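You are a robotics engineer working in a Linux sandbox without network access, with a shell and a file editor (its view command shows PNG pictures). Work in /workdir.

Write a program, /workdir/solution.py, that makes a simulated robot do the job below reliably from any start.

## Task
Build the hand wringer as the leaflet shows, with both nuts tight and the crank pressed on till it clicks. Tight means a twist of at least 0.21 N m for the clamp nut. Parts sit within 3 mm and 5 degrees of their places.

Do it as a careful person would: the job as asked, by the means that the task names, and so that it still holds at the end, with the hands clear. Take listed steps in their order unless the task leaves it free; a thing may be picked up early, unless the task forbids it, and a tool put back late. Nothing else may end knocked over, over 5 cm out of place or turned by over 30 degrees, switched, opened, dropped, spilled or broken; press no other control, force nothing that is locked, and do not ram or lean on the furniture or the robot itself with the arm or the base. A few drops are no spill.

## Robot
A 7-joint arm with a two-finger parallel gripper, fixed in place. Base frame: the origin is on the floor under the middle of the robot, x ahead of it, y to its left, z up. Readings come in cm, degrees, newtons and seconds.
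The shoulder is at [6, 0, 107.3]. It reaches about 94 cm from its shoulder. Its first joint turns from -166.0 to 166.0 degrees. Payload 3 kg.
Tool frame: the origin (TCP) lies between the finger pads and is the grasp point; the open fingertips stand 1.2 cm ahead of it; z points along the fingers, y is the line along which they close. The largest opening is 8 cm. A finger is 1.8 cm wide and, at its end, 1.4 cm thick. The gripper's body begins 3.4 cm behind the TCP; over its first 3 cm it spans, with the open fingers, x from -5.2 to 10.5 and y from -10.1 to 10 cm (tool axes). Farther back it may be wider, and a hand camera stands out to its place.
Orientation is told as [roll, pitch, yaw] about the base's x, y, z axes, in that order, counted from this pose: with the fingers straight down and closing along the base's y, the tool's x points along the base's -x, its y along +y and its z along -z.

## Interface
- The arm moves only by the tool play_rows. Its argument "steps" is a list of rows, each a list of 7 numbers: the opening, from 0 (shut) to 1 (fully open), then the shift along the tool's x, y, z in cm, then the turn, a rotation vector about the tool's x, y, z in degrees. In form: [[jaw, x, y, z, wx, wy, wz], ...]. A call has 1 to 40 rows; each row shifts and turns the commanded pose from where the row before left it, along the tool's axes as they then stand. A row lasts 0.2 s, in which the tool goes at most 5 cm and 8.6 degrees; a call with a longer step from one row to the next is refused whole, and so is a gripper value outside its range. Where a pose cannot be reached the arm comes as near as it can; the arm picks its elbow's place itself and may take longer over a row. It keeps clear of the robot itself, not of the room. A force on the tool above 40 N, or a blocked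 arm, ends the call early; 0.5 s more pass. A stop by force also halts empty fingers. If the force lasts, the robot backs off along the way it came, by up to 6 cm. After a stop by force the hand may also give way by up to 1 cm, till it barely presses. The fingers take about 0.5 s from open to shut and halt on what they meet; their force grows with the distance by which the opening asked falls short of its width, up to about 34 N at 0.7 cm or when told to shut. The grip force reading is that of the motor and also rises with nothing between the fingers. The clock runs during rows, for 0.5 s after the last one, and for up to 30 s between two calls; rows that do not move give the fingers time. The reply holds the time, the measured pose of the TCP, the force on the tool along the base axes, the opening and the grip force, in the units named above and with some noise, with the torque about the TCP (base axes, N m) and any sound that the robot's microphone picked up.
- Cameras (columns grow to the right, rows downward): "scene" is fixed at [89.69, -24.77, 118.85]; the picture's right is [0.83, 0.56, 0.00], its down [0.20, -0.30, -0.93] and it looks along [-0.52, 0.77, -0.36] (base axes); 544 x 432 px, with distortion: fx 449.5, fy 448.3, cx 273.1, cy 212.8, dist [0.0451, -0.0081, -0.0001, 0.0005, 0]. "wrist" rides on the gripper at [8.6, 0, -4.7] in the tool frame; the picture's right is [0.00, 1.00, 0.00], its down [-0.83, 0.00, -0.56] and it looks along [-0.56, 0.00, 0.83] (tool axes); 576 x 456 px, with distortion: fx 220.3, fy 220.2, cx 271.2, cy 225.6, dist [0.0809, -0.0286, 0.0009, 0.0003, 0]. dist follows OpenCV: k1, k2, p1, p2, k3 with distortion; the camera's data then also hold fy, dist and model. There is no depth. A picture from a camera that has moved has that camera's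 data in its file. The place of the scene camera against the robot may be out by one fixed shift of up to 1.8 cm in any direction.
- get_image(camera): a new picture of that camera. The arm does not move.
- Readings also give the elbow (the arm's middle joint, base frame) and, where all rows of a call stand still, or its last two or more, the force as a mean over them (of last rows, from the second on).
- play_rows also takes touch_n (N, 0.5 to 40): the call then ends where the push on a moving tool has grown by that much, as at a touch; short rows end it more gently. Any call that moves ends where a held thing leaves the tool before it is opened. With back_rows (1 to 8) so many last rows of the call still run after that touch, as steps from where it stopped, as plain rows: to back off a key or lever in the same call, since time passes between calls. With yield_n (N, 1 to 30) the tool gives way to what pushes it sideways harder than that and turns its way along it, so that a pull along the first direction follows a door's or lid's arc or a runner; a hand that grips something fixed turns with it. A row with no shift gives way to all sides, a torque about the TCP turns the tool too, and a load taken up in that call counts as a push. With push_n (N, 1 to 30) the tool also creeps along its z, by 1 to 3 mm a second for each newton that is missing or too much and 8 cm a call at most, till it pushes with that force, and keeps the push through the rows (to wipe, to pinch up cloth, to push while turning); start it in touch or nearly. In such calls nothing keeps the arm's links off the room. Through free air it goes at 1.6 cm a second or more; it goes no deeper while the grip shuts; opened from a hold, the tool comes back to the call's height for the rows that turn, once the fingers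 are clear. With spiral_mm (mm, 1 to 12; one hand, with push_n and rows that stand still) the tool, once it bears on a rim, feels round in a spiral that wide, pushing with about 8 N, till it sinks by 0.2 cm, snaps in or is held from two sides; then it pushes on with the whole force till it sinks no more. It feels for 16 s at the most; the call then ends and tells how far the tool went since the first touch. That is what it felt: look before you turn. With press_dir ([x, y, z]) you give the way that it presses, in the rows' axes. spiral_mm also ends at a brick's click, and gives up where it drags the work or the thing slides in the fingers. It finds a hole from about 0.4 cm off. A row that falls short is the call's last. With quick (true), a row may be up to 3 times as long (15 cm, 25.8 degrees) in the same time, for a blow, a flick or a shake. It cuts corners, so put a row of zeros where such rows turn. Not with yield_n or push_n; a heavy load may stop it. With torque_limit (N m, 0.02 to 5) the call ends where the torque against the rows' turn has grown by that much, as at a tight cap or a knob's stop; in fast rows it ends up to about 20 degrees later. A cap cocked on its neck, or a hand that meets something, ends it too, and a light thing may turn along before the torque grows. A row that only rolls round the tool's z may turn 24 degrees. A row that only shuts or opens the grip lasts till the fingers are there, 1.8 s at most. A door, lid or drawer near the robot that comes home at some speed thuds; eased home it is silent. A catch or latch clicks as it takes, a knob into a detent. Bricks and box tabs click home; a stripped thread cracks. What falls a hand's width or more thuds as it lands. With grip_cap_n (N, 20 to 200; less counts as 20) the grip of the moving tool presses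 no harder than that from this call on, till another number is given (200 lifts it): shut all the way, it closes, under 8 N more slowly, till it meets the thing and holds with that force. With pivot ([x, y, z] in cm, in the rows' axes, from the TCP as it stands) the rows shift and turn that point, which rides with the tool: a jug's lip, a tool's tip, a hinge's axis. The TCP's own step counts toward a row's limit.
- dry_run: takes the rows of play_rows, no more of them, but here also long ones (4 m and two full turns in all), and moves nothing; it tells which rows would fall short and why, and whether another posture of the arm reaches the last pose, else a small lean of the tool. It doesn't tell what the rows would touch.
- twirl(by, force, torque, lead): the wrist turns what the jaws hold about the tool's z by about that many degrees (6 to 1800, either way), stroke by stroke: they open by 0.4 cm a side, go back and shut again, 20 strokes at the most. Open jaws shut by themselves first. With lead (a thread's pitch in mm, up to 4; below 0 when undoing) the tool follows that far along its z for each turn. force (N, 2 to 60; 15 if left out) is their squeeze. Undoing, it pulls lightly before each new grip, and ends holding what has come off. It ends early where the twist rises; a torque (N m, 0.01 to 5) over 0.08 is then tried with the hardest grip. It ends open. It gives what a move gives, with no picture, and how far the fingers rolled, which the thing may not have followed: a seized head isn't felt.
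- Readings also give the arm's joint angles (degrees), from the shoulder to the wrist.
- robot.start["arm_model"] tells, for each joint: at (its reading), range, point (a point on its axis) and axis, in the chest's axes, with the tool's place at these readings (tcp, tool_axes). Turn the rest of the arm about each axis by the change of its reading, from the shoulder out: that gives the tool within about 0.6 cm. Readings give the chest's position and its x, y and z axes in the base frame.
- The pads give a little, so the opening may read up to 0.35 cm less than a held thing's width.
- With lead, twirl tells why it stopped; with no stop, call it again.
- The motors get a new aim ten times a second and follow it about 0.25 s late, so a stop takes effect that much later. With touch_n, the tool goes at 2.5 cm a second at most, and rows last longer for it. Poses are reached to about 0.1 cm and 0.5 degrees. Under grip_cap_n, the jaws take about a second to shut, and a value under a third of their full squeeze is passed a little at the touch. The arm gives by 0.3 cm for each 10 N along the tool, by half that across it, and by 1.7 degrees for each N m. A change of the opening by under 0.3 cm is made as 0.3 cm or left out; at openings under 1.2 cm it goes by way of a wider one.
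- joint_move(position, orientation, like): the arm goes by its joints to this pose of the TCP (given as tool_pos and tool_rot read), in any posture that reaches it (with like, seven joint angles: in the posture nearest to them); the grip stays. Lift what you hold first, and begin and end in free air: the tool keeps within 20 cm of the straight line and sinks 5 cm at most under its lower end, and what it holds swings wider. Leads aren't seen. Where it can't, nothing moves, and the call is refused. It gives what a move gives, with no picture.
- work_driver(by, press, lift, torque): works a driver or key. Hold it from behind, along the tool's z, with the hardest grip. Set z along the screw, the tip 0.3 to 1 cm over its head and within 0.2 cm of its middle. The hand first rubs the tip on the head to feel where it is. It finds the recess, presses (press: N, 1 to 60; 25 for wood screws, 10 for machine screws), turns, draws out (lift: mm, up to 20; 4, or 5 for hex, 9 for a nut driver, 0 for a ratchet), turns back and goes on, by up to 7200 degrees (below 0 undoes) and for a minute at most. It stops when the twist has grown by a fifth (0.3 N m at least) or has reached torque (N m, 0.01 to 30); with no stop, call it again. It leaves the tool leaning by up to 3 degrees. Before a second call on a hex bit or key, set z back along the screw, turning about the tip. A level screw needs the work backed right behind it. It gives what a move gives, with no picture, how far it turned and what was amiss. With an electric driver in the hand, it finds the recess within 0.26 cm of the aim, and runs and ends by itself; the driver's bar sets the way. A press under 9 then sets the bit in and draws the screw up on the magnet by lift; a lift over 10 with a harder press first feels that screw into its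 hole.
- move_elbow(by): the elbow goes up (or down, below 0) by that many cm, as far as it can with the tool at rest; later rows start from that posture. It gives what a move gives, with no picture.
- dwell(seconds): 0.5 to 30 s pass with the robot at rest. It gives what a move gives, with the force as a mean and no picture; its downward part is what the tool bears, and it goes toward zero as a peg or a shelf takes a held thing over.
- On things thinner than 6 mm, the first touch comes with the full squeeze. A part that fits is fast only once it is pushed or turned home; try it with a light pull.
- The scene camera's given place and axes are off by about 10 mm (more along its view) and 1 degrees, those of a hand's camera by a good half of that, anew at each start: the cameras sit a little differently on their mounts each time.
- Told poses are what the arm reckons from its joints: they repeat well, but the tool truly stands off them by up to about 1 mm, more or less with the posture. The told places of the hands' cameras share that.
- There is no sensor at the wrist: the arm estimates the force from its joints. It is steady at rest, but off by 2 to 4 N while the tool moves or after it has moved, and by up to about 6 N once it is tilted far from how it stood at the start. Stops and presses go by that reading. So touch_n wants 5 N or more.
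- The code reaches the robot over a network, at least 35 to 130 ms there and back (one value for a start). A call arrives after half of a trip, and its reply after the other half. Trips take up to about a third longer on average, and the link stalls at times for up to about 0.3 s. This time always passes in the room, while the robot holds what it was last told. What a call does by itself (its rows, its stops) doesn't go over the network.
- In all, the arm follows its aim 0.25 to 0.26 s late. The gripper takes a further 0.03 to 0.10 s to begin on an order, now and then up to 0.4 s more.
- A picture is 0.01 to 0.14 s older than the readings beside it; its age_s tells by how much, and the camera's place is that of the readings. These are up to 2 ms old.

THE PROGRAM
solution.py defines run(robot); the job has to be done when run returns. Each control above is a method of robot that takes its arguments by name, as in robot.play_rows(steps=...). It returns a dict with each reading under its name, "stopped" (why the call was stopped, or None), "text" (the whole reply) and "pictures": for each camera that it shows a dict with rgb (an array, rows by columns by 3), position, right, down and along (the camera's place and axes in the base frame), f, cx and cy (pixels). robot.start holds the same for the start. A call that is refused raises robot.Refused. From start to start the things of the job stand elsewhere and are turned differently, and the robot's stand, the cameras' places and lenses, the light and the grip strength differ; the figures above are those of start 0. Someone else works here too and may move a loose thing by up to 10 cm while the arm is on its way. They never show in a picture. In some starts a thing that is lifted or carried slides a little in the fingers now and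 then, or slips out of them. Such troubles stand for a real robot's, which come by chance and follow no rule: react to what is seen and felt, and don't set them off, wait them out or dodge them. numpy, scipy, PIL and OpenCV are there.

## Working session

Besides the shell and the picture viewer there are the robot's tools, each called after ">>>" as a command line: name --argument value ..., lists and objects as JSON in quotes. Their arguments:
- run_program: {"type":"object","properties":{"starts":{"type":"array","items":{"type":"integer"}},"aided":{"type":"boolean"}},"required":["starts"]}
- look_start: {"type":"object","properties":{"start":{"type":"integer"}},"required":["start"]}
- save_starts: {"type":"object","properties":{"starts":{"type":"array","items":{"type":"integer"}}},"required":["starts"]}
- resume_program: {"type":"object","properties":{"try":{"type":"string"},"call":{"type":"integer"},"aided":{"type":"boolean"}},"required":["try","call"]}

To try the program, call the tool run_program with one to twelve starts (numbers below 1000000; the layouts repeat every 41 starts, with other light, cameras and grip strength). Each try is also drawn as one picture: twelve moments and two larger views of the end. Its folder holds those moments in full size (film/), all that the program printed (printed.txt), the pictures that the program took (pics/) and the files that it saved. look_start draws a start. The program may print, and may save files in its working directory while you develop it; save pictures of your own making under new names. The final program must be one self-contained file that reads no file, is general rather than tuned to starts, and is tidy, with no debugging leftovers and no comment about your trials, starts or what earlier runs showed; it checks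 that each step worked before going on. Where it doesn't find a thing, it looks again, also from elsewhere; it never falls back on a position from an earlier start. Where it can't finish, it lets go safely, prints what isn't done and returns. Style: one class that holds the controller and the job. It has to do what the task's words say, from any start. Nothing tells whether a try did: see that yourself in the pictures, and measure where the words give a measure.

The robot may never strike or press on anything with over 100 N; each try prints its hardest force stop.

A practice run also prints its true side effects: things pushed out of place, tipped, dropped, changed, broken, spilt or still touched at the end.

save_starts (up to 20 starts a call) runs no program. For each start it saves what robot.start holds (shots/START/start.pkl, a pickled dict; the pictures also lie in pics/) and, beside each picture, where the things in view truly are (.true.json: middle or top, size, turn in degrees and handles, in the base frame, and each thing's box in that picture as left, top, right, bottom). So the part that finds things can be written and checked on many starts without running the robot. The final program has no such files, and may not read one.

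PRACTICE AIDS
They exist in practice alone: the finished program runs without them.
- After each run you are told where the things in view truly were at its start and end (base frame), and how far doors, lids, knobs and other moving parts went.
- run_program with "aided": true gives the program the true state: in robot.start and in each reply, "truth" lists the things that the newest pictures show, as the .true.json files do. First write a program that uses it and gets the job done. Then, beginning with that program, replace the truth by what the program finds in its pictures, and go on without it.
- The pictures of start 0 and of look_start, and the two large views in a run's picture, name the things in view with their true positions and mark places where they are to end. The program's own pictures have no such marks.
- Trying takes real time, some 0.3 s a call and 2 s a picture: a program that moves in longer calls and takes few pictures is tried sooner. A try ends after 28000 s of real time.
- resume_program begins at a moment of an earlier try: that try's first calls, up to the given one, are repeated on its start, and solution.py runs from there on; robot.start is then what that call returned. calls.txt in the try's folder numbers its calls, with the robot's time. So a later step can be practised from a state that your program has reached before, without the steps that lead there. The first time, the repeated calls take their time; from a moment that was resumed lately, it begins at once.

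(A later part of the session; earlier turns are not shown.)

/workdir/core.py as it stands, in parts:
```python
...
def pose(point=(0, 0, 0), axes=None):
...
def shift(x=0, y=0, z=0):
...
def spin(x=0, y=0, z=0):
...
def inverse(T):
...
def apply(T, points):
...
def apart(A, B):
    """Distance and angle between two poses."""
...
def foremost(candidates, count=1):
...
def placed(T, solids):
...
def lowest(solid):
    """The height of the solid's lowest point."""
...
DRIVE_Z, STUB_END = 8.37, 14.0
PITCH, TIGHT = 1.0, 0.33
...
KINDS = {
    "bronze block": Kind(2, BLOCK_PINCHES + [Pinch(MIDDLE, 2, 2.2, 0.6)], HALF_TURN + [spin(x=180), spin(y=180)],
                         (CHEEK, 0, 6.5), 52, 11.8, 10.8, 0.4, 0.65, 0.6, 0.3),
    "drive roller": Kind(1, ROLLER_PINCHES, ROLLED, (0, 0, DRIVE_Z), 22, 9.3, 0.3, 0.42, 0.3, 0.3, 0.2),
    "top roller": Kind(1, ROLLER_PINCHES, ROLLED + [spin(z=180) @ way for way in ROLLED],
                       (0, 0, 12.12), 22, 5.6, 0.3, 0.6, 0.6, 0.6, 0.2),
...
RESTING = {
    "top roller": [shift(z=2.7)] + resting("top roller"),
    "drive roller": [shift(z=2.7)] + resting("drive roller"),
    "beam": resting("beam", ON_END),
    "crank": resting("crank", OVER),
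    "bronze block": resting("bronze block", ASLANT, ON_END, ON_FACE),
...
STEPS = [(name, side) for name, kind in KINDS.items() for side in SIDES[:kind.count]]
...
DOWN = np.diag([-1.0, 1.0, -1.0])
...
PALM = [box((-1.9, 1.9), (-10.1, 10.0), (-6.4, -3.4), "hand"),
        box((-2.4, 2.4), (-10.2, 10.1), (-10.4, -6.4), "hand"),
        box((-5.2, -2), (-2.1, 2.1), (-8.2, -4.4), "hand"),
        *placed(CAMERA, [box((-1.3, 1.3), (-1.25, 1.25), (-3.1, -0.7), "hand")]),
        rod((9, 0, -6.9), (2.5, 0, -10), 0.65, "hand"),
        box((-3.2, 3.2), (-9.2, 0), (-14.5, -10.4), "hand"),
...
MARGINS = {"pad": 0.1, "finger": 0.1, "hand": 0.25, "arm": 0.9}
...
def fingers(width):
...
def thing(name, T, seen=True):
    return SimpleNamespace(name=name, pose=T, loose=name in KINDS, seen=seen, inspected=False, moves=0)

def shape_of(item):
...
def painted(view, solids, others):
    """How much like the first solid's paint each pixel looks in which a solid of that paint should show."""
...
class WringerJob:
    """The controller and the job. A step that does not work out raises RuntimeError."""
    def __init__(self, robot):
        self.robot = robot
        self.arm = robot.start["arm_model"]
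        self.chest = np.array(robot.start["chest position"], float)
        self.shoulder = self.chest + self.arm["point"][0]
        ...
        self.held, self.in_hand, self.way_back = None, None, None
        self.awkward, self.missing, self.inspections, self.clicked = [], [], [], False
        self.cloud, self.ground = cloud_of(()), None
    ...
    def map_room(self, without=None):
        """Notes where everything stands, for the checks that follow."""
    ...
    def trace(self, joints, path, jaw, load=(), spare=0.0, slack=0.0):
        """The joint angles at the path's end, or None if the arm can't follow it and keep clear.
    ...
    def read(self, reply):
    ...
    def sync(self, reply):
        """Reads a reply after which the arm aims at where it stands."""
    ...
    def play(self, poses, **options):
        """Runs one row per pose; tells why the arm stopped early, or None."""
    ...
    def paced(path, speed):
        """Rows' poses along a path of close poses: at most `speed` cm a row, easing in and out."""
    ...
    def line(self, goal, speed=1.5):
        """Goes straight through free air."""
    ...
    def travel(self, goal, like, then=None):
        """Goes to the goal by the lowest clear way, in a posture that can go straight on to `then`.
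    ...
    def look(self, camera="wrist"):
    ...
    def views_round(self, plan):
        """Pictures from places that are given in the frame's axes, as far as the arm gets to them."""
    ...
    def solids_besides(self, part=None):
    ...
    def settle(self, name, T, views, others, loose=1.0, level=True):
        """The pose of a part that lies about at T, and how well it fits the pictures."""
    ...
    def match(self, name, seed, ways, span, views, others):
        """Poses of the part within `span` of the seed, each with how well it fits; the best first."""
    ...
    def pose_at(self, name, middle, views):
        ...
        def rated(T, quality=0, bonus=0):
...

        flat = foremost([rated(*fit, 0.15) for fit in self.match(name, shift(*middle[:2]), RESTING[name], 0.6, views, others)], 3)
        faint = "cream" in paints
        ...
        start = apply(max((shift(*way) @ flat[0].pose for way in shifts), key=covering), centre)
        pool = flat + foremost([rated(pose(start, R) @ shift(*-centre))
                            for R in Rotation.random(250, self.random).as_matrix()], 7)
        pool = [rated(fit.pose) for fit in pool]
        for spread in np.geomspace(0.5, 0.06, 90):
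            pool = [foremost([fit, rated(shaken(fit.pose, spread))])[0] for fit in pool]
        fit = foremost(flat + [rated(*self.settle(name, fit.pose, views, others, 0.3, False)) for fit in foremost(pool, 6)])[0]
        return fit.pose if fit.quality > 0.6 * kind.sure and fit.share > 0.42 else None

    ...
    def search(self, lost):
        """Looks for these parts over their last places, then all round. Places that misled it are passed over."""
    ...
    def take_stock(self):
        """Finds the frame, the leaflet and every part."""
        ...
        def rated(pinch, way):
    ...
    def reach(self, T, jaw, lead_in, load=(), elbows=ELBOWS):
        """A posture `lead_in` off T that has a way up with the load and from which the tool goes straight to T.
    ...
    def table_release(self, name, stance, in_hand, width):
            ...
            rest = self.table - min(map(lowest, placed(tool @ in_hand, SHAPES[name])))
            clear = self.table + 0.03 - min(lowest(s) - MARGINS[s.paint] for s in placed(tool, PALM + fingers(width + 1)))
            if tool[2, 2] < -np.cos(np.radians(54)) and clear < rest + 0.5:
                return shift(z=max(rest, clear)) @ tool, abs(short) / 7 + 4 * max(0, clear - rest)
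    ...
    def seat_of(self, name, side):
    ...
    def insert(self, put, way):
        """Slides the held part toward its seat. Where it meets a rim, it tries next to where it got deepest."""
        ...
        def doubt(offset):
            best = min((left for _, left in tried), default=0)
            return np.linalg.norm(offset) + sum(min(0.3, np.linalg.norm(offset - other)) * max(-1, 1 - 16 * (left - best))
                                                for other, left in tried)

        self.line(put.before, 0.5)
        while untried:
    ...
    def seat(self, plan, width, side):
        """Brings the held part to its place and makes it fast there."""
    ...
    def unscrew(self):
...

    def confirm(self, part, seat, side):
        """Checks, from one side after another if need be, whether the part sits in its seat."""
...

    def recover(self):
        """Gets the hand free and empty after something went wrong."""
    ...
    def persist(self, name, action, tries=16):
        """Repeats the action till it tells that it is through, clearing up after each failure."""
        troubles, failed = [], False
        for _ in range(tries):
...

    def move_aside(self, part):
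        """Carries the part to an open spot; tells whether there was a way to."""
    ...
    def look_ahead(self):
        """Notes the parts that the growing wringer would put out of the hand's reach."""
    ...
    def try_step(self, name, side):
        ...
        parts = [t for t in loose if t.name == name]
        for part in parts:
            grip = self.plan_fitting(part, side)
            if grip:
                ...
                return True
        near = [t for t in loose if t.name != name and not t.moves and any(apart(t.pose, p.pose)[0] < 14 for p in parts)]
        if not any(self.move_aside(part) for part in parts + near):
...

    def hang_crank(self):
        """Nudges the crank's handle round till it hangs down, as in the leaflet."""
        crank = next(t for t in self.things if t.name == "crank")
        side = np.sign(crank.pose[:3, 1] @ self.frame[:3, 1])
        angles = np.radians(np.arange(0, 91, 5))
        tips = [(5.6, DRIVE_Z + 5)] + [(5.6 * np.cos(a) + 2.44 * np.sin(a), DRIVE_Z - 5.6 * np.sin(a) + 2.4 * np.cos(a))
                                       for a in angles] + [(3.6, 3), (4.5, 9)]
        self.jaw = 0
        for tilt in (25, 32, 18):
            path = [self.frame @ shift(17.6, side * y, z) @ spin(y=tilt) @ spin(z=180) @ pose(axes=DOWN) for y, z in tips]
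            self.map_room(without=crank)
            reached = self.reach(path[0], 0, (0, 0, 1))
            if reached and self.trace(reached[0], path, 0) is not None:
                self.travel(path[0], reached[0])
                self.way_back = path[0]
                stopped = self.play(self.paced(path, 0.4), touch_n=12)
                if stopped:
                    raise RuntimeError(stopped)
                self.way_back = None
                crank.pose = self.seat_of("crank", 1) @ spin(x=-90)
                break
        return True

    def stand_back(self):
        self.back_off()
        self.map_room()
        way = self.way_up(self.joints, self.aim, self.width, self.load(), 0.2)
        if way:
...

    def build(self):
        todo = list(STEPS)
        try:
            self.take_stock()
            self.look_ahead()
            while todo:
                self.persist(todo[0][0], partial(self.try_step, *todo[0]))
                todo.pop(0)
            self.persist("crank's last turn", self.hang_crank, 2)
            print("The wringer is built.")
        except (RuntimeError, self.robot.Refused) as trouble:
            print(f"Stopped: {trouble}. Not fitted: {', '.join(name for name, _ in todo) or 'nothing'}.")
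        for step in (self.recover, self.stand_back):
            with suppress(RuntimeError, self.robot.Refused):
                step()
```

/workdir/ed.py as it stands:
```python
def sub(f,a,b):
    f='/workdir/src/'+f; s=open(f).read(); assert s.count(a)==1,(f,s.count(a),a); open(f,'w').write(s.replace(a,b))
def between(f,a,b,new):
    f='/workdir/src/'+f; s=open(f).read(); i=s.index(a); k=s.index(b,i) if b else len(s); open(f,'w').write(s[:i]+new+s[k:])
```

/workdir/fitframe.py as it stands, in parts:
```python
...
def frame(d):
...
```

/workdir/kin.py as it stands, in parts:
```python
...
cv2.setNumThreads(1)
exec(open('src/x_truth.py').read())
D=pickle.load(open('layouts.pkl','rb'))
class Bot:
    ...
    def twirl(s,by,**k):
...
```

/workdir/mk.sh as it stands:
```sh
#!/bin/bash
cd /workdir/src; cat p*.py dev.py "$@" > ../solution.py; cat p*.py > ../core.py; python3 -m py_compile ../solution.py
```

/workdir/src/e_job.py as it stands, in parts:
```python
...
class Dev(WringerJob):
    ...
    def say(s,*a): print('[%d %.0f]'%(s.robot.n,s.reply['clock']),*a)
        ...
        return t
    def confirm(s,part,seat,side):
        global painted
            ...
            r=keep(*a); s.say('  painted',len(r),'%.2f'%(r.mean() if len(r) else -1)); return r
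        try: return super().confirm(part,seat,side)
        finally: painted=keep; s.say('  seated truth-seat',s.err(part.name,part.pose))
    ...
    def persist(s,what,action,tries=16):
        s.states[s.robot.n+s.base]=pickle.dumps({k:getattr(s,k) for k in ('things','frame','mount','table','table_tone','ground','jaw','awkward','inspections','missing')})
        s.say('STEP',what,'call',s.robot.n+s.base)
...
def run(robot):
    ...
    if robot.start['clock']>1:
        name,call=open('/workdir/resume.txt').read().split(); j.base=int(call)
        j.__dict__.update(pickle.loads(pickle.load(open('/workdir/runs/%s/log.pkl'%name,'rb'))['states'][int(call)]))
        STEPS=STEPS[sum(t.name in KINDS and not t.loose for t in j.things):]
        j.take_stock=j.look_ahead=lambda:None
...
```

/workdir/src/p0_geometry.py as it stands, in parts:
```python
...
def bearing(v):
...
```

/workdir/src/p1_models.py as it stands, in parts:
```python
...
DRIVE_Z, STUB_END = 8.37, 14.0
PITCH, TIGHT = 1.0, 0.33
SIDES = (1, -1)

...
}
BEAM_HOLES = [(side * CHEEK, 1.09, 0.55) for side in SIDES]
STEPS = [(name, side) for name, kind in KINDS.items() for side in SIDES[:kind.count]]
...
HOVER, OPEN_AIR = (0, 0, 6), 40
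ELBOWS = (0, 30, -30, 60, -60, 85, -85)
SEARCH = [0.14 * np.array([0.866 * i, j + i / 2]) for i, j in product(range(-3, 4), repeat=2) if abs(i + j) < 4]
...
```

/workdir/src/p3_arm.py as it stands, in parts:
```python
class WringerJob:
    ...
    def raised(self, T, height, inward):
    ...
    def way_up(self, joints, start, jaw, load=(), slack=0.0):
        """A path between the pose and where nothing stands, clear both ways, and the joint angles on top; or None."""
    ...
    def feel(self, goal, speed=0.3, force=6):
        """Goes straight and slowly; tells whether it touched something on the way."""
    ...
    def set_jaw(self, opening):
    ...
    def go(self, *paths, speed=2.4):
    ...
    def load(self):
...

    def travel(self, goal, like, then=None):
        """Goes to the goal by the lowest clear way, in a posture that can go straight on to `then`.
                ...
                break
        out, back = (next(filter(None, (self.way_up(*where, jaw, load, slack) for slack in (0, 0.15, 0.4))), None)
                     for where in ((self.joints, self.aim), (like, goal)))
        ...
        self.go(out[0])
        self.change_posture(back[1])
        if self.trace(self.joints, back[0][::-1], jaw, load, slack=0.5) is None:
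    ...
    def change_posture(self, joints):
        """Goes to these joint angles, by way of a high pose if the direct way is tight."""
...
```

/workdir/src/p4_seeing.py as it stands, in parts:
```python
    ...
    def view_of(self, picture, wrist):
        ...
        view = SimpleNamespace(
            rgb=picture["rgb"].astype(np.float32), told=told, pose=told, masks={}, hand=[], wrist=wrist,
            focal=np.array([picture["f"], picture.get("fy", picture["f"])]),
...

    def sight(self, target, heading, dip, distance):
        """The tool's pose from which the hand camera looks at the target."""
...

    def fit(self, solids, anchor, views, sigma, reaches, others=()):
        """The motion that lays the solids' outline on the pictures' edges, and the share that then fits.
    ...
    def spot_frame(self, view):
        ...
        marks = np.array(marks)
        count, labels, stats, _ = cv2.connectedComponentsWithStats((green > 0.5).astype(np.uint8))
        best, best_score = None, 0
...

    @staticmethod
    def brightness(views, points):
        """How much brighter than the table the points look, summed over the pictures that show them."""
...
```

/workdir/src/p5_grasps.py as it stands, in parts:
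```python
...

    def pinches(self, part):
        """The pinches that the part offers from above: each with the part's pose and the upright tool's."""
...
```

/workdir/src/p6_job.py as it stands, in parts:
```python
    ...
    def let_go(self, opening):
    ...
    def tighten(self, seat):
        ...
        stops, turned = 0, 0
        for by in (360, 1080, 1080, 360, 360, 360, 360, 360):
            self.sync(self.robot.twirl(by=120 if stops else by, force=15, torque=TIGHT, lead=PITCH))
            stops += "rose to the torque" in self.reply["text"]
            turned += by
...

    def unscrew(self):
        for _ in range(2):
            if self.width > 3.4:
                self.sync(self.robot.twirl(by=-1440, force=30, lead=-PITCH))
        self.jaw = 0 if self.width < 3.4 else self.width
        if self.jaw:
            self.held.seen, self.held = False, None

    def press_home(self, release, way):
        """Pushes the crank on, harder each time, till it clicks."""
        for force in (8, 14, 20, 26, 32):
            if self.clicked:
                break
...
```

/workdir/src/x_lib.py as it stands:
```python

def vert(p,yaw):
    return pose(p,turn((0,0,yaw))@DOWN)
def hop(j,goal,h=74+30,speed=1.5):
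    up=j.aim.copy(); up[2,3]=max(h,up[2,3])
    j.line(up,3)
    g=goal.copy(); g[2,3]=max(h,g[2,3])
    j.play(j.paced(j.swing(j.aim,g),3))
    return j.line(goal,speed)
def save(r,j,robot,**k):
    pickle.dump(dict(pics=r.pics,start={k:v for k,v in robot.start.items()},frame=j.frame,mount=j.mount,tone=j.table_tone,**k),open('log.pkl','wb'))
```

```bash
cd /workdir; cp -r src src_old8; cat > /tmp/t1.py <<'EOF'
import sys; sys.path.insert(0,'/workdir')
from ed import *
sub('p1_models.py','seen=seen, inspected=False, moves=0)','seen=seen, inspected=False, missed=False, moves=0)')
sub('x_truth.py','inspected=False,','inspected=False,missed=False,')
sub('p3_arm.py','self.awkward, self.missing, self.inspections, self.clicked = [], [], [], False','self.awkward, self.inspections, self.clicked = [], [], False')
sub('p3_arm.py','        self.robot = robot\n','        self.robot = robot\n        self.troubles = (RuntimeError, ValueError, robot.Refused)\n')
sub('e_job.py',",'inspections','missing')",",'inspections')")
between('p4_seeing.py',"        flat = foremost([rated(*fit, 0.15)","        faint =",
"""        lying = self.match(name, shift(*middle[:2]), RESTING[name], 0.6, views, others)
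        flat = foremost([rated(*fit, 0.15) for fit in lying], 3)
""")
between('p4_seeing.py',"        pool = flat + foremost([rated(pose(start","        for spread in np.geomspace(0.5",
"""        tumbled = [rated(pose(start, R) @ shift(*-centre)) for R in Rotation.random(250, self.random).as_matrix()]
        pool = [rated(fit.pose) for fit in flat + foremost(tumbled, 7)]
""")
between('p4_seeing.py',"        fit = foremost(flat + [rated(*self.settle","        return fit.pose if",
"""        leaning = [rated(*self.settle(name, fit.pose, views, others, 0.3, False)) for fit in foremost(pool, 6)]
        fit = foremost(flat + leaning)[0]
""")
between('p5_grasps.py',"            clear = self.table + 0.03","            if tool[2, 2] < -np.cos(np.radians(54))",
"""            hand = placed(tool, PALM + fingers(width + 1))
            clear = self.table + 0.03 - min(lowest(s) - MARGINS[s.paint] for s in hand)
""")
between('p6_job.py',"            return np.linalg.norm(offset) + sum(","        self.line(put.before, 0.5)",
"""            lessons = (min(0.3, np.linalg.norm(offset - other)) * max(-1, 1 - 16 * (left - best))
                       for other, left in tried)
            return np.linalg.norm(offset) + sum(lessons)

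""")
between('p6_job.py',"    def confirm(self, part, seat, side):","    def recover(self):",
'''    def shows(self, part, side):
        """Checks, from one side after another if need be, whether the part is at its pose."""
        spot = apply(inverse(self.frame), part.pose[:3, 3])
        for view in chain([self.look()], self.views_round((spot, k * 55 * side, 62, 24) for k in (1, -1, 0))):
            alike = painted(view, shape_of(part), self.solids_besides(part))
            if len(alike) > 60 and alike.mean() > KINDS[part.name].alike:
                return True
        return False

    def confirm(self, part, seat, side):
        """Counts the part as fitted if it shows in its seat, and as lost if not."""
        part.pose, part.loose, part.seen = seat, False, True
        if not self.shows(part, side):
            part.loose, part.seen = True, False
        return part.seen

''')
between('p6_job.py',"        troubles, failed = [], False","    def move_aside(self, part):",
'''        setbacks, failed = [], False
        for _ in range(tries):
            try:
                if failed:
                    self.recover()
                failed = False
                self.search([t for t in self.things if not t.seen and (t.name == name or not t.missed)])
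                for item in self.things:
                    item.missed = not item.seen
                if action():
                    return
            except self.troubles as trouble:
                print(f"{name}: {trouble}")
                failed = True
                setbacks.append(str(trouble))
                if setbacks[-5:].count(setbacks[-1]) == 5:
                    break
        raise RuntimeError(f"gave up on the {name}")

''')
between('p6_job.py',"        near = [t for t in loose if t.name != name","            for part in parts:\n                part.seen",
"""        near = [t for t in loose if t.name != name and any(apart(t.pose, p.pose)[0] < 14 for p in parts)]
        if not any(self.move_aside(part) for part in parts + [t for t in near if not t.moves]):
""")
between('p6_job.py',"    def hang_crank(self):","    def stand_back(self):",
'''    def hang_crank(self):
        """Nudges the crank's handle round with the shut fingers; tells whether it then hangs as in the leaflet."""
        crank = next(t for t in self.things if t.name == "crank")
        side = np.sign(crank.pose[:3, 1] @ self.frame[:3, 1])
        arc = [(5.6 * np.cos(a) + 2.44 * np.sin(a), DRIVE_Z - 5.6 * np.sin(a) + 2.4 * np.cos(a))
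               for a in np.radians(np.arange(0, 91, 5))]
        tips = [(5.6, DRIVE_Z + 5), *arc, (3.6, 3), (4.5, 9)]
        self.jaw = 0
        for tilt in (25, 32, 18):
            stance = spin(y=tilt) @ spin(z=180) @ pose(axes=DOWN)
            path = [self.frame @ shift(17.6, side * y, z) @ stance for y, z in tips]
            self.map_room(without=crank)
            reached = self.reach(path[0], 0, (0, 0, 1))
            if reached and self.trace(reached[0], path, 0) is not None:
                self.travel(path[0], reached[0])
                self.way_back = path[0]
                stopped = self.play(self.paced(path, 0.4), touch_n=12)
                if stopped:
                    raise RuntimeError(stopped)
                self.way_back = None
                level, crank.pose = crank.pose, self.seat_of("crank", 1) @ spin(x=-90)
                if self.shows(crank, 1):
                    return True
                crank.pose = level
        return False

''')
between('p6_job.py',"    def build(self):",None,
'''    def build(self):
        todo = list(STEPS)
        try:
            self.take_stock()
            self.look_ahead()
            while todo:
                self.persist(todo[0][0], partial(self.try_step, *todo[0]))
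                todo.pop(0)
            self.persist("crank's last turn", self.hang_crank, 2)
            print("The wringer is built.")
        except self.troubles as trouble:
            print(f"Stopped: {trouble}. Not fitted: {', '.join(name for name, _ in todo) or 'nothing'}.")
        finally:
            for step in (self.recover, self.stand_back):
                with suppress(*self.troubles):
                    step()


def run(robot):
    WringerJob(robot).build()
''')
sub('e_job.py','''    def confirm(s,part,seat,side):''','''    def shows(s,part,side):''')
sub('e_job.py','super().confirm(part,seat,side)','super().shows(part,side)')
EOF
python3 /tmp/t1.py && ./mk.sh x_lib.py x_truth.py e_job.py; awk 'length>120{print FILENAME": "FNR": "length}' src/p*.py
python3 - <<'EOF'
import ast,re
s=open('/workdir/core.py').read(); t=ast.parse(s)
names=[]
for n in t.body:
    if isinstance(n,(ast.FunctionDef,ast.ClassDef)): names.append(n.name)
    if isinstance(n,ast.ClassDef): names+= [m.name for m in n.body if isinstance(m,ast.FunctionDef)]
    if isinstance(n,ast.Assign):
        for x in ast.walk(n.targets[0]):
            if isinstance(x,ast.Name): names.append(x.id)
    if isinstance(n,(ast.Import,ast.ImportFrom)): names+=[a.asname or a.name for a in n.names]
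for n in names:
    if len(re.findall(r'\b%s\b'%n,s))<2: print('unused',n)
for f in ast.walk(t):
    if isinstance(f,ast.FunctionDef):
        st={x.id for x in ast.walk(f) if isinstance(x,ast.Name) and isinstance(x.ctx,ast.Store)}|{a.arg for a in f.args.args}
        ld={x.id for x in ast.walk(f) if isinstance(x,ast.Name) and isinstance(x.ctx,ast.Load)}
        if st-ld-{'_'}: print(f.name,st-ld)
attrs={x.attr for x in ast.walk(t) if isinstance(x,ast.Attribute) and isinstance(x.ctx,ast.Store)}
al={x.attr for x in ast.walk(t) if isinstance(x,ast.Attribute) and isinstance(x.ctx,ast.Load)}
kw={k.arg for x in ast.walk(t) if isinstance(x,ast.Call) and getattr(x.func,'id','')=='SimpleNamespace' for k in x.keywords}
print((attrs|kw)-al)
EOF
sed -n 90,120p kin.py; cut -c1-260 kin.out | head -45
```

```text
unused __init__
unused run
sight {'self'}
fit {'self', '_'}
spot_frame {'_', 'count'}
pinches {'self'}
{'wrist'}
    try:
        with contextlib.redirect_stdout(sys.stdout if verbose else f): j.build()
    except KeyboardInterrupt: pass
    except Exception: j.note(traceback.format_exc())
    ok='is built' in f.getvalue()
    return '%2d %s %3.0fs jm%d %s'%(n,'ok  ' if ok else 'FAIL',time.process_time()-t,j.jm,' '.join(e for e in j.ev if len(e)>3))
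if __name__=='__main__':
    from multiprocessing import Pool
    ns=[int(a) for a in sys.argv[1:]] or range(41)
    with Pool(2) as p:
        for r in p.imap(one,ns): print(r,flush=True)
 0 ok    52s jm5 pre[l27 e0]>(-16,10)r79 ROUGH10.4 spr[l0 e-62] spr[l0 e64] nut[l35 e-1]>(15,11)r77 cra>(-24,-1)r73
 1 ok    22s jm4 spr[l28 e-1]>(14,1)r67 nut[l0 e33] cra[l0 e-33]>(-22,-4)r69
 2 ok    39s jm9 pre>(-9,11)r72 ROUGH3.4 pre[l7 e-33]>(6,11)r68 spr[l7 e34] cra[l0 e-63]
 3 ok    47s jm2 nut[l21 e0]>(3,12)r66 nut[l28 e-0]>(9,10)r64 cra>(-27,7)r71
 4 ok    71s jm5 nut[l26 e37]>(-5,13)r84 ROUGH8.0 cra[l35 e-30]>(-22,8)r85 bro[l49 e29] spr[l7 e33] nut[l21 e31]>(22,11)r80
 5 ok    11s jm5 pre[l21 e-1] cra[l0 e-64]
 6 ok    92s jm7 top>(-1,-19)r32 bro[l21 e2]>(6,-26)r25 spr[l0 e-66] nut[l0 e37] cra[l0 e-35]
 7 ok    23s jm3 nut[l0 e34] nut[l28 e0]>(-4,11)r69 cra[l0 e-33]
 8 ok    28s jm6 nut[l28 e-0]>(6,10)r66
 9 ok    16s jm5 bro[l0 e34] bro[l7 e-62]>(-19,12)r80 pre[l14 e-32]
10 ok    24s jm5 bro[l8 e78]>(-6,10)r73 ROUGH4.1 nut[l0 e34] cra[l0 e-32]
11 ok    28s jm7 cra>(-29,4)r86 ROUGH6.4 pre[l28 e7] pre[l49 e-1] spr[l21 e-0] nut[l0 e34] nut[l28 e-0]>(7,9)r69 cra>(-12,-18)r59
12 ok    13s jm3 cra[l0 e-34]>(-20,5)r66
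13 ok    41s jm9 bro>(10,-8)r41 ROUGH5.0 spr[l0 e67] cra[l0 e-35]
14 ok    28s jm2 cra[l26 e-3]>(-22,7)r84 ROUGH8.3 bro[l35 e4] spr[l0 e32] nut[l28 e31]>(26,20)r86
15 ok    21s jm4 cra[l7 e-32]>(-23,6)r76 pre[l21 e0]
16 ok    15s jm3 pre[l0 e34]>(-1,9)r66 cra>(-25,0)r69
17 ok    45s jm7 bro[l4 e52]>(-5,9)r77 ROUGH4.9 pre[l21 e0] spr[l7 e33] nut>(39,11)r81 cra[l0 e-63]>(-23,-0)r75
18 ok    43s jm6 spr[l40 e-6]>(12,9)r79 ROUGH16.6 nut[l7 e32]>(1,10)r79 bro[l7 e62] cra>(-21,-2)r70
19 ok    13s jm5 bro[l21 e1] pre[l42 e0] spr[l0 e35] cra[l0 e-33]
20 ok    14s jm3 bro>(-7,-24)r41 pre[l0 e64] pre[l0 e-34]>(5,8)r62 cra>(-19,7)r72
21 ok    18s jm7 pre[l7 e-65] pre[l14 e-34] spr[l7 e33] cra>(-27,2)r70
22 ok    18s jm4 pre[l21 e-0]>(19,6)r68 spr[l35 e-0] cra>(-25,-0)r58
23 ok    16s jm6 bro[l28 e-0] pre[l35 e-0]>(5,8)r64 spr[l7 e-33] nut[l0 e66] cra[l0 e-34]
24 ok    36s jm7 pre[l7 e63]>(-7,10)r75 dri[l0 e-67] spr[l0 e34] cra>(-26,2)r77
25 ok    26s jm3 pre>(-2,12)r72 nut[l0 e34] nut[l7 e36]>(18,1)r60
26 ok    40s jm9 pre[l7 e-34]>(-18,-0)r63 pre>(7,12)r73 spr[l7 e64] nut[l14 e35]>(23,5)r70 cra[l0 e-32]>(-22,8)r73
27 ok     7s jm3 bro[l28 e-2]>(28,22)r81
28 ok    32s jm5 pre[l21 e0]>(-7,9)r69 pre[l21 e-0] nut[l14 e-32]>(18,10)r71 cra>(-20,-8)r57
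29 ok    23s jm5 pre[l28 e-7] spr[l21 e0] nut[l21 e-0]>(15,10)r74 cra[l0 e-32]>(-22,2)r73
30 ok    33s jm5 bro[l0 e-64] pre[l28 e-3] spr[l28 e0] nut[l21 e0]>(17,10)r71 cra>(-26,2)r60
31 ok    76s jm6 pre[l8 e-46]>(9,12)r78 ROUGH6.2 bro[l27 e4]>(-12,12)r80 ROUGH21.8 spr[l28 e-0] nut>(24,9)r77
32 ok    43s jm6 nut>(3,9)r70 bro[l0 e34] bro>(-4,11)r72 pre[l0 e34] nut>(36,13)r80 cra>(-23,-6)r62
33 ok    27s jm6 pre[l0 e-33]>(7,11)r70 nut[l0 e65] nut[l21 e0]>(13,11)r70 cra[l0 e-62]
34 ok    14s jm4 pre>(20,-1)r54 nut[l0 e66] cra>(-27,0)r65
35 ok    32s jm6 pre>(2,12)r69 spr[l14 e-65] nut[l0 e65] cra[l0 e-33]>(-21,6)r72
36 ok    25s jm5 bro>(3,12)r69 pre[l0 e65] spr[l42 e-3] spr[l21 e0] nut>(26,21)r78
37 ok    41s jm8 pre[l21 e-0] pre[l0 e36] spr[l7 e36] nut[l0 e33] nut[l21 e0]>(16,10)r65 cra[l0 e-33]
38 ok    35s jm3 nut[l21 e-0]>(-13,11)r73 cra>(-24,0)r66
39 ok    58s jm6 bro[l12 e-24]>(24,6)r78 ROUGH4.8 nut[l0 e-32]>(3,11)r74 nut[l0 e-63]>(9,10)r76 pre[l35 e-0] cra>(-23,-4)r56
40 ok    30s jm4 pre>(18,9)r76 ROUGH3.8 spr[l0 e32] nut[l0 e32] cra>(-24,-3)r68
```

```bash
cd /workdir; cat > /tmp/t2.py <<'EOF'
import sys; sys.path.insert(0,'/workdir')
from ed import *
sub('p4_seeing.py','masks={}, hand=[], wrist=wrist,','masks={}, hand=[],')
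sub('p4_seeing.py','    def sight(self, target','    @staticmethod\n    def sight(target')
sub('p4_seeing.py','    def fit(self, solids','    @staticmethod\n    def fit(solids')
sub('p4_seeing.py','count, labels, stats, _ =','_, labels, stats, _ =')
sub('p5_grasps.py','    def pinches(self, part)','    @staticmethod\n    def pinches(part)')
sub('e_job.py',"        STEPS=STEPS[","        for t in j.things: t.missed=False\n        STEPS=STEPS[")
EOF
python3 /tmp/t2.py; cat > src/e_unscrew.py <<'EOF'

class Uns(Dev):
    k=0
    def tighten(s,seat):
        s.k+=1
        if s.k>2: return super().tighten(seat)
        for by in ((360,1080) if s.k==1 else (30,)):
            s.sync(s.robot.twirl(by=by, force=15, torque=TIGHT, lead=PITCH))
            upright = spin(z=bearing(s.tool[:3, 1]) - 90) @ pose(axes=DOWN)
            s.jaw, s.way_back = s.width, shift(*seat[:3, 3] + (0, 0, 5)) @ upright
            s.line(shift(*seat[:3, 3] + (0, 0, 0.85)) @ upright, 0.3)
        s.unscrew(); s.say('unscrewed', s.width, s.held)
        raise RuntimeError('dev jam')
Dev=Uns
EOF
./mk.sh x_lib.py x_truth.py e_job.py e_unscrew.py; grep STEP runs/035_start21/log.txt
```

```text
[14 27] STEP bronze block call 14
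[34 82] STEP bronze block call 34
[54 122] STEP drive roller call 54
[73 170] STEP top roller call 73
[91 214] STEP pressure block call 91
[107 246] STEP pressure block call 107
[128 281] STEP spring call 128
[143 315] STEP spring call 143
[160 350] STEP beam call 160
[177 387] STEP nut call 177
[214 684] STEP nut call 214
[246 956] STEP crank call 246
[282 1029] STEP crank's last turn call 282
```

```bash
cd /workdir; echo "035_start21 177" > resume.txt
```

```text
(no output)
```

>>> resume_program --try "035_start21" --call 177 --aided true

```text
start 21: the program ran to its end; ended at 602 s after 28 calls; force stops 0; side effects: wr nut0 is still touched; picture: runs/036_start21/film.png
truly, at the start (base frame, cm): drive roller middle [18.0, 40.9, 76.7], turned -132.0 degrees; top roller middle [13.1, 36.8, 76.7], turned -132.0 degrees; bronze block middle [5.2, 74.8, 75.1], turned -137.0 degrees; pressure block middle [39.9, 50.5, 75.4], turned -74.0 degrees; pressure spring middle [59.0, 31.2, 75.2], turned 37.0 degrees; bronze block middle [36.2, 28.4, 75.1], turned -36.0 degrees; pressure block middle [46.7, 44.2, 75.4], turned 82.0 degrees; pressure spring middle [28.5, 59.9, 75.2], turned -83.0 degrees; wringer beam middle [-4.9, 66.7, 74.6], turned -57.0 degrees; clamp nut middle [49.6, 27.1, 74.8], turned -141.0 degrees; clamp nut middle [40.8, 34.7, 74.8], turned -56.0 degrees; wringer crank middle [14.7, 68.1, 75.0], turned 27.0 degrees
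truly, at the end (base frame, cm): wringer beam middle [29.0, 50.3, 91.9], turned -45.0 degrees; clamp nut middle [37.5, 43.2, 97.5], turned -94.0 degrees; roller rest middle [15.0, 39.0, 74.7], turned -42.0 degrees; wringer leaflet middle [41.2, 73.8, 87.3], turned -53.0 degrees
nut: no clear way
nut: no clear way
nut: no clear way
nut: no clear way
Stopped: gave up on the nut. Not fitted: nut, nut, crank.
```

```bash
cd /workdir; cut -c1-360 runs/036_start21/log.txt
```

```text
[0 387] STEP nut call 177
[0 387] take nut [30.8 -0.7  0.8] lean 0 w 3.0 jaw 5.0 q3 -0 plan_seating cpu 1
[2 393]   fit settle 1 [ 0.06 -0.19 -0.    0.    0.    0.  ] q0.89
[7 400]   hold w 2.86 truth-est (tool) [-0.11 -0.01  0.08] tilt0
[9 404]   hold w 2.86 truth-est (tool) [-0.17  0.    0.02] tilt0
[12 408]   touch 6 at [11.04  2.06 20.61] F [ 1.6 -1.6 -0.4]
[15 412]   touch 6 at [11.12  1.96 19.92] F [ 1.7 -1.   1.4]
  #16 twirl {'by': 360, 'force': 15, 'torque': 0.33, 'lead': 1.0} t 440.3 p [37.51, 43.17, 94.57] [-0.1, -0.4, 74.6] F [-0.4, -0.6, -0.5] M [0.01, 0.03, -0.04] w 4.45 0.1 q [25, 8, 29, 129, -6, 43, -17] fingers rolled: 360.0 strokes: 4 
  #18 twirl {'by': 1080, 'force': 15, 'torque': 0.33, 'lead': 1.0} t 503.1 p [37.54, 43.19, 93.92] [-0.1, 0.8, -45.6] F [0.1, -1.7, -0.3] M [-0.06, 0.05, -0.04] w 4.47 0.0 q [36, 9, 18, 129, -3, 42, 101] fingers rolled: 1020.0 strokes: 7 
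  #20 twirl {'by': -1440, 'force': 30, 'lead': -1.0} t 568.2 p [37.52, 43.17, 94.36] [0.0, 0.2, -94.7] F [0.2, -1.8, -0.9] M [-0.05, 0.09, -0.04] w 4.45 0.0 q [5, 12, 49, 129, -12, 44, -203] fingers rolled: -1030.0 strokes: 6 
  #21 twirl {'by': -1440, 'force': 30, 'lead': -1.0} t 597.3 p [37.52, 43.21, 94.93] [-0.2, -0.1, -88.2] F [-0.9, -1.2, -0.8] M [-0.01, -0.16, -0.14] w 2.86 29.9 q [4, 11, 50, 129, -12, 45, -209] fingers rolled: -370.0 strokes: 3 stopped: it has come off its thread and is still held 
[21 597] unscrewed 2.86 namespace(name='nut', pose=array([[ 0.79329326,  0.60883972,  0.00000676, 49.55136182],
       [-0.60883972,  0.79329326, -0.00000236, 27.02604643],
       [-0.00000679, -0.00000224,  1.        , 74.79918421],
       [ 0.        ,  0.        ,  0.        ,  1.        ]]), loose=True, seen=np.True_, inspected=False, moves=0, missed=False)
nut: dev jam
[23 600]   hold w 2.86 truth-est (tool) [-0.02 -0.01 -0.06] tilt0
nut: no clear way
[24 600]   hold w 2.86 truth-est (tool) [-0.02 -0.01 -0.06] tilt0
nut: no clear way
[25 600]   hold w 2.86 truth-est (tool) [-0.02 -0.01 -0.06] tilt0
nut: no clear way
[26 600]   hold w 2.86 truth-est (tool) [-0.02 -0.01 -0.06] tilt0
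nut: no clear way
[27 600]   hold w 2.86 truth-est (tool) [-0.02 -0.01 -0.06] tilt0
nut: no clear way
Stopped: gave up on the nut. Not fitted: nut, nut, crank.
[28 600]   hold w 2.86 truth-est (tool) [-0.02 -0.01 -0.06] tilt0
```

```bash
cd /workdir; python3 - <<'EOF'
import glob,re
for f in sorted(glob.glob('runs/0[23]*/log.txt')):
    L=[l for l in open(f) if 'twirl' in l and l.startswith('  #')]
    if not L: continue
    out=[]
    for l in L:
        by=re.search(r"'by': (-?\d+)",l).group(1); r=re.search(r'rolled: (-?[\d.]+)',l); s='S' if 'rose to' in l else ''
        other=l.split('stopped:')[1].strip()[:30] if 'stopped:' in l and not s else ''
        out.append('%s%s%s'%(int(float(r.group(1))) if r else '?',s,other))
    g=re.findall(r' w [\d.]+ ([\d.]+) q',open(f).read())
    print(f[5:-8],max(map(float,g)),' '.join(out))
EOF
```

```text
027_start3 40.5 360 1030 763S 2S 360 1010 800S 2S
028_start5 0.1 360 1020 851S 63S 360 1030 774S 1S
028_start7 0.1 360 1020 826S 60S
028_start9 36.3 360 1060 724S 120 88S 2S 360 1010 855 88S 120 1S 87S
030_start0 34.3 360 1040 764S 120 85S 1S 360 1010 800S 1S
030_start14 36.0 360 1050 774S 120 239S 1S 360 1010 800S 120 1S 1S
030_start17 43.9 360 1030 749S 89S 360 1020 863S 1S
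030_start4 0.1 360 1040 748S 1S 360 1020 830 2S 120 1S 120 1S
031_start11 32.8 360 1010 807S 120 30S 360 1030 774S 120 1S
031_start13 40.1 360 1000 786S 64S 360 1010 856 1S 1S
031_start18 44.0 360 1020 805 2S 120 120 2S 360 1030 774S 120 29S
032_start10 37.9 360 1040 739S 120 81S 360 1010 830 360 50S 120 111S
032_start8 0.1 360 1030 755S 120 120 31S
033_start5 40.1 360 360
035_start12 37.9 360 1030 748S 120 120 75S 360 1010 801S 1S
035_start15 29.0 360 1060 900 195S 1S 360 1010 800S 120 80S
035_start20 33.3 360 1020 765S 59S 360 1020 775S 60S
035_start21 29.8 360 1010 900 1S 120 120 120 29S 360 1030 774S 120 120 120 1S
035_start22 30.6 360 1030 749S 120 120 120 1S 360 1030 774S 120 60S
035_start23 36.8 360 1010 907 202S 1S 360 1010 784S 1S
036_start21 29.9 360 1020 -1030 -370it has come off its thread and
```

```bash
cd /workdir; cat > /tmp/t3.py <<'EOF'
import sys; sys.path.insert(0,'/workdir')
from ed import *
between('p3_arm.py',"        out, back = (next(filter(None","        self.change_posture(back[1])",
'''        back = self.any_way_up(like, goal)
        if not back:
            raise RuntimeError("no clear way")
        self.rise()
''')
sub('p3_arm.py',"    def travel(self, goal, like, then=None):",
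'''    def any_way_up(self, joints, start):
        """A way up with what the hand holds now, with less room if need be; or None."""
        jaw = self.width if self.held else self.jaw
        return next(filter(None, (self.way_up(joints, start, jaw, self.load(), slack) for slack in SLACKS)), None)

    def rise(self):
        """Goes up to where nothing stands; where the map shows no clear way, it feels its way."""
        self.map_room()
        way = self.any_way_up(self.joints, self.aim)
        if way:
            self.go(way[0])
        elif self.feel(self.raised(self.aim, self.table + OPEN_AIR, 0.35), 0.5, 8):
            raise RuntimeError("something is in the way")

    def travel(self, goal, like, then=None):''')
sub('p1_models.py','ELBOWS = (0,','SLACKS = (0, 0.15, 0.4)\nELBOWS = (0,')
sub('p1_models.py','PITCH, TIGHT = 1.0, 0.33\n','PITCH, NUT_WIDTH = 1.0, 2.9\n')
sub('p1_models.py','BEAM_HOLES =','TWIRLS = [(360, 0.33), (1080, 0.33), (1080, 0.33)] + [(360, twist) for twist in (0.33, 0.33, 0.3, 0.3, 0.27, 0.27)]\nBEAM_HOLES =')
between('p6_job.py',"        for by in (360, 1080","            stops +=",
'''        for by, twist in TWIRLS:
            self.sync(self.robot.twirl(by=120 if stops else by, force=15, torque=twist, lead=PITCH))
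''')
between('p6_job.py',"    def unscrew(self):","    def press_home",
'''    def unscrew(self):
        """Takes the nut off its stud and keeps hold of it; if that fails, the nut counts as lost."""
        for _ in range(4):
            self.sync(self.robot.twirl(by=-1080, force=40, lead=-PITCH))
            self.way_back = shift(z=4.5) @ self.aim
            if abs(self.width - NUT_WIDTH) < 0.3:
                self.jaw = 0
                return
        self.held.seen, self.held = False, None
        self.set_jaw(NUT_WIDTH + 1.5)

''')
between('p6_job.py',"    def stand_back(self):","    def build(self):",
'''    def let_go_here(self):
        """The last resort: lowers what the hand still holds till it touches something, and opens."""
        if self.held:
            self.feel(shift(z=self.table - self.aim[2, 3]) @ self.aim, 0.5, 6)
            self.let_go(self.width + 1)

''')
sub('p6_job.py','for step in (self.recover, self.stand_back):','for step in (self.recover, self.let_go_here, self.rise):')
sub('e_unscrew.py','torque=TIGHT','torque=0.33')
sub('e_unscrew.py',"s.say('unscrewed', s.width, s.held)","s.say('unscrewed', s.width, bool(s.held))")
sub('e_drop.py','torque=TIGHT','torque=0.33')
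EOF
python3 /tmp/t3.py; ./mk.sh x_lib.py x_truth.py e_job.py e_unscrew.py; awk 'length>120{print FILENAME": "FNR": "length}' src/p*.py
```

```text
(no output)
```

>>> resume_program --try "035_start21" --call 177 --aided true

```text
start 21: the program ran to its end; ended at 1278 s after 179 calls; force stops 0; side effects: none; picture: runs/037_start21/film.png
truly, at the start (base frame, cm): drive roller middle [18.0, 40.9, 76.7], turned -132.0 degrees; top roller middle [13.1, 36.8, 76.7], turned -132.0 degrees; bronze block middle [5.2, 74.8, 75.1], turned -137.0 degrees; pressure block middle [39.9, 50.5, 75.4], turned -74.0 degrees; pressure spring middle [59.0, 31.2, 75.2], turned 37.0 degrees; bronze block middle [36.2, 28.4, 75.1], turned -36.0 degrees; pressure block middle [46.7, 44.2, 75.4], turned 82.0 degrees; pressure spring middle [28.5, 59.9, 75.2], turned -83.0 degrees; wringer beam middle [-4.9, 66.7, 74.6], turned -57.0 degrees; clamp nut middle [49.6, 27.1, 74.8], turned -141.0 degrees; clamp nut middle [40.8, 34.7, 74.8], turned -56.0 degrees; wringer crank middle [14.7, 68.1, 75.0], turned 27.0 degrees
truly, at the end (base frame, cm): drive roller middle [28.9, 48.9, 82.4], turned -135.0 degrees; top roller middle [28.4, 49.5, 86.1], turned 45.0 degrees; bronze block middle [20.4, 57.3, 80.5], turned 135.0 degrees; pressure block middle [20.5, 57.3, 88.3], turned -45.0 degrees; pressure spring middle [36.2, 41.6, 89.9], turned -167.0 degrees; bronze block middle [36.1, 41.7, 80.5], turned -45.0 degrees; pressure block middle [36.1, 41.7, 88.3], turned 135.0 degrees; pressure spring middle [20.5, 57.2, 89.9], turned -76.0 degrees; wringer beam middle [29.0, 50.3, 91.9], turned -45.0 degrees; clamp nut middle [37.5, 43.2, 93.3],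 turned -29.0 degrees; clamp nut middle [22.0, 58.8, 93.3], turned -120.0 degrees; wringer crank middle [39.4, 38.5, 79.6], turned 46.0 degrees
nut: dev jam
nut: dev jam
The wringer is built.
```

```bash
cd /workdir; cut -c1-230 runs/037_start21/log.txt | grep -v 'hold w\|fit settle' | head -70
```

```text
[0 387] STEP nut call 177
[0 387] take nut [30.8 -0.7  0.8] lean 0 w 3.0 jaw 5.0 q3 -0 plan_seating cpu 0
[12 409]   touch 6 at [11.03  2.07 20.52] F [ 1.5 -1.3 -0.5]
[15 413]   touch 6 at [11.13  1.95 19.79] F [ 1.6 -0.8  0.3]
  #16 twirl {'by': 360, 'force': 15, 'torque': 0.33, 'lead': 1.0} t 440.4 p [37.51, 43.1, 94.36] [-0.2, 0.3, 74.8] F [-0.7, -1.1, -2.3] M [0.02, 0.02, -0.11] w 4.47 0.0 q [25, 9, 29, 129, -7, 44, -16] fingers rolled: 360.0 strokes
  #18 twirl {'by': 1080, 'force': 15, 'torque': 0.33, 'lead': 1.0} t 503.0 p [37.5, 43.24, 93.91] [-0.2, -0.5, -46.0] F [0.2, -1.6, -0.3] M [-0.06, 0.15, 0.02] w 4.47 0.0 q [36, 9, 18, 129, -5, 43, 103] fingers rolled: 1020.0 stro
  #20 twirl {'by': -1080, 'force': 40, 'lead': -1.0} t 569.2 p [37.52, 43.14, 94.54] [-0.1, -0.4, -95.0] F [-0.2, -2.4, -1.1] M [-0.06, 0.01, -0.06] w 4.45 0.0 q [6, 12, 48, 129, -12, 45, -202] fingers rolled: -1030.0 strokes: 6 
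  #21 twirl {'by': -1080, 'force': 40, 'lead': -1.0} t 598.9 p [37.54, 43.27, 95.1] [0.3, -0.6, -87.4] F [0.3, -2.0, -1.9] M [-0.1, -0.04, -0.29] w 2.86 29.9 q [2, 12, 52, 128, -14, 46, -209] fingers rolled: -370.0 strokes: 3 stop
[21 599] unscrewed 2.86 True
nut: dev jam
[37 636] inspect nut [32.1 -0.   0.8] tilt 0
[43 652]    pose_at views 3
[43 652]    -> True [32.1  -0.01  0.77] tilt 0 truth-est [0.07 0.04 0.02] tilt0
[43 652] take nut [32.1 -0.   0.8] lean 0 w 3.0 jaw 5.0 q3 -0 plan_seating cpu 3
[55 673]   touch 6 at [11.02  2.15 20.57] F [ 1.5 -0.4  0.2]
[58 677]   touch 6 at [11.09  2.03 19.9 ] F [ 0.8 -0.6  0.9]
  #59 twirl {'by': 30, 'force': 15, 'torque': 0.33, 'lead': 1.0} t 682.3 p [37.52, 43.06, 94.6] [0.1, 0.1, 44.6] F [0.2, -1.7, -0.8] M [-0.14, -0.01, -0.15] w 4.47 0.2 q [36, 8, 18, 129, -3, 44, 12] fingers rolled: 30.0 strokes: 1
  #61 twirl {'by': -1080, 'force': 40, 'lead': -1.0} t 692.8 p [37.53, 43.22, 94.74] [0.2, 0.1, -85.1] F [-0.6, -2.3, -1.5] M [-0.11, 0.1, -0.07] w 2.86 29.7 q [-4, 14, 59, 129, -17, 45, -209] fingers rolled: -230.0 strokes: 2 sto
[61 693] unscrewed 2.86 True
nut: dev jam
[77 730] inspect nut [31.7  0.1  0.8] tilt 0
[83 746]    pose_at views 3
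[83 746]    -> True [31.72  0.04  0.77] tilt 0 truth-est [0.1  0.05 0.02] tilt0
[83 746] take nut [31.7  0.   0.8] lean 0 w 3.0 jaw 5.0 q3 -0 plan_seating cpu 5
[95 767]   touch 6 at [11.05  2.09 19.83] F [ 0.8 -0.9  0.5]
  #96 twirl {'by': 360, 'force': 15, 'torque': 0.33, 'lead': 1.0} t 794.7 p [37.53, 43.17, 94.46] [-0.1, -0.7, 74.9] F [0.0, -0.6, -0.8] M [0.03, 0.05, -0.24] w 4.47 0.0 q [28, 8, 26, 130, -5, 42, -18] fingers rolled: 360.0 stroke
  #98 twirl {'by': 1080, 'force': 15, 'torque': 0.33, 'lead': 1.0} t 858.3 p [37.51, 43.18, 93.79] [-0.2, 0.0, -45.9] F [0.8, -0.7, -0.7] M [-0.01, 0.05, -0.34] w 4.47 0.0 q [37, 9, 17, 129, -4, 43, 102] fingers rolled: 1020.0 str
  #100 twirl {'by': 1080, 'force': 15, 'torque': 0.33, 'lead': 1.0} t 925.4 p [37.55, 43.18, 94.02] [0.0, 1.0, 137.3] F [0.1, -1.5, -0.7] M [0.15, 0.1, -0.16] w 4.49 0.1 q [21, 10, 33, 129, -9, 43, -77] fingers rolled: 765.0 strok
  #102 twirl {'by': 120, 'force': 15, 'torque': 0.33, 'lead': 1.0} t 936.9 p [37.68, 43.23, 94.11] [0.0, -0.3, 17.2] F [0.3, 0.0, -0.8] M [-0.13, -0.01, 0.12] w 4.47 0.2 q [31, 9, 23, 129, -5, 43, 40] fingers rolled: 120.0 strokes
  #104 twirl {'by': 120, 'force': 15, 'torque': 0.33, 'lead': 1.0} t 949.2 p [37.61, 43.22, 94.19] [0.0, 0.2, 15.2] F [-0.7, -2.1, -0.7] M [0.07, -0.11, 0.04] w 4.47 0.1 q [31, 9, 23, 129, -5, 43, 42] fingers rolled: 1.0 strokes: 
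[108 953]   painted 2509 0.95
[108 953]   seated truth-seat [ 0.03 -0.03 -0.01] tilt0
[108 953] STEP nut call 285
[108 953] take nut [19.3 -1.6  0.8] lean 0 w 3.0 jaw 5.0 q3 -0 plan_seating cpu 6
[120 978]   touch 6 at [-10.96   2.06  20.54] F [ 2.  -1.4  0.4]
[123 982]   touch 6 at [-10.82   2.03  19.82] F [ 0.8 -1.2  0.4]
  #124 twirl {'by': 360, 'force': 15, 'torque': 0.33, 'lead': 1.0} t 1009.6 p [22.0, 58.76, 94.41] [0.1, 0.1, 104.6] F [0.6, -1.0, -0.6] M [0.03, 0.11, -0.19] w 4.52 0.1 q [44, 22, 33, 113, -16, 50, -20] fingers rolled: 360.0 stro
  #126 twirl {'by': 1080, 'force': 15, 'torque': 0.33, 'lead': 1.0} t 1073.9 p [22.0, 58.74, 93.98] [-0.3, -0.2, -25.9] F [0.4, -1.3, -0.8] M [0.01, -0.01, -0.09] w 4.52 0.1 q [61, 20, 15, 113, -7, 48, 105] fingers rolled: 1030.0 
  #128 twirl {'by': 1080, 'force': 15, 'torque': 0.33, 'lead': 1.0} t 1142.6 p [22.02, 58.71, 93.84] [-0.1, 0.2, 131.2] F [0.4, -0.7, -1.1] M [-0.17, 0.03, -0.32] w 4.51 0.1 q [39, 24, 39, 113, -20, 50, -43] fingers rolled: 774.0 
  #130 twirl {'by': 120, 'force': 15, 'torque': 0.33, 'lead': 1.0} t 1159.8 p [22.17, 58.87, 94.14] [0.0, 0.2, 9.5] F [-0.5, -1.9, -0.4] M [0.27, -0.07, -0.1] w 4.51 0.0 q [56, 20, 20, 113, -9, 48, 71] fingers rolled: 120.0 stroke
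  #132 twirl {'by': 120, 'force': 15, 'torque': 0.33, 'lead': 1.0} t 1183.6 p [21.97, 58.72, 94.12] [0.0, -0.5, 70.7] F [0.1, -0.6, 0.0] M [0.13, 0.06, -0.1] w 4.49 0.0 q [47, 21, 29, 113, -14, 48, 13] fingers rolled: 54.0 strokes
[136 1187]   painted 2525 0.93
[136 1187]   seated truth-seat [ 0.04  0.03 -0.01] tilt0
[136 1187] STEP crank call 313
[136 1187] take crank [-26.7   1.9   1. ] lean 0 w 2.0 jaw 4.0 q3 -0 plan_setting_down cpu 9
[154 1227] take crank [30.  2.  1.] lean 0 w 2.0 jaw 4.0 q3 -0 plan_seating cpu 10
  #168 play_rows {'steps': 27, 'touch_n': 6} t 1256.8 p [44.6, 41.12, 82.69] [0.0, 0.1, 135.1] F [3.1, -4.4, -1.4] M [0.39, 0.06, 0.06] w 1.96 30.3 q [54, 26, -6, 124, 5, 31, -92] heard: snap snap
[172 1260]   painted 3471 0.87
[172 1260]   seated truth-seat [0.12 0.05 0.02] tilt90
[172 1260] STEP crank's last turn call 349
[176 1274]   painted 3007 1.00
[176 1274]   seated truth-seat [0.05 0.09 0.02] tilt90
The wringer is built.
```

```bash
cd /workdir; ./mk.sh x_lib.py x_truth.py e_job.py; cat > chk.py <<'EOF'
"""dev: one line per try of a run: troubles, stops, time"""
import sys,glob,re,os
for d in sorted(glob.glob('runs/%s_*'%sys.argv[1]),key=os.path.getmtime):
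    f=d+'/log.txt' if os.path.exists(d+'/log.txt') else d+'/printed.txt'
    L=open(f).read().split('\n')
    print(d[5:],[l[:70] for l in L if l and not l.startswith(('[','  #'))],'touches',sum('touch ' in l and l.startswith('[') for l in L),'40N',sum('passed its limit' in l for l in L))
EOF
```

```text
(no output)
```

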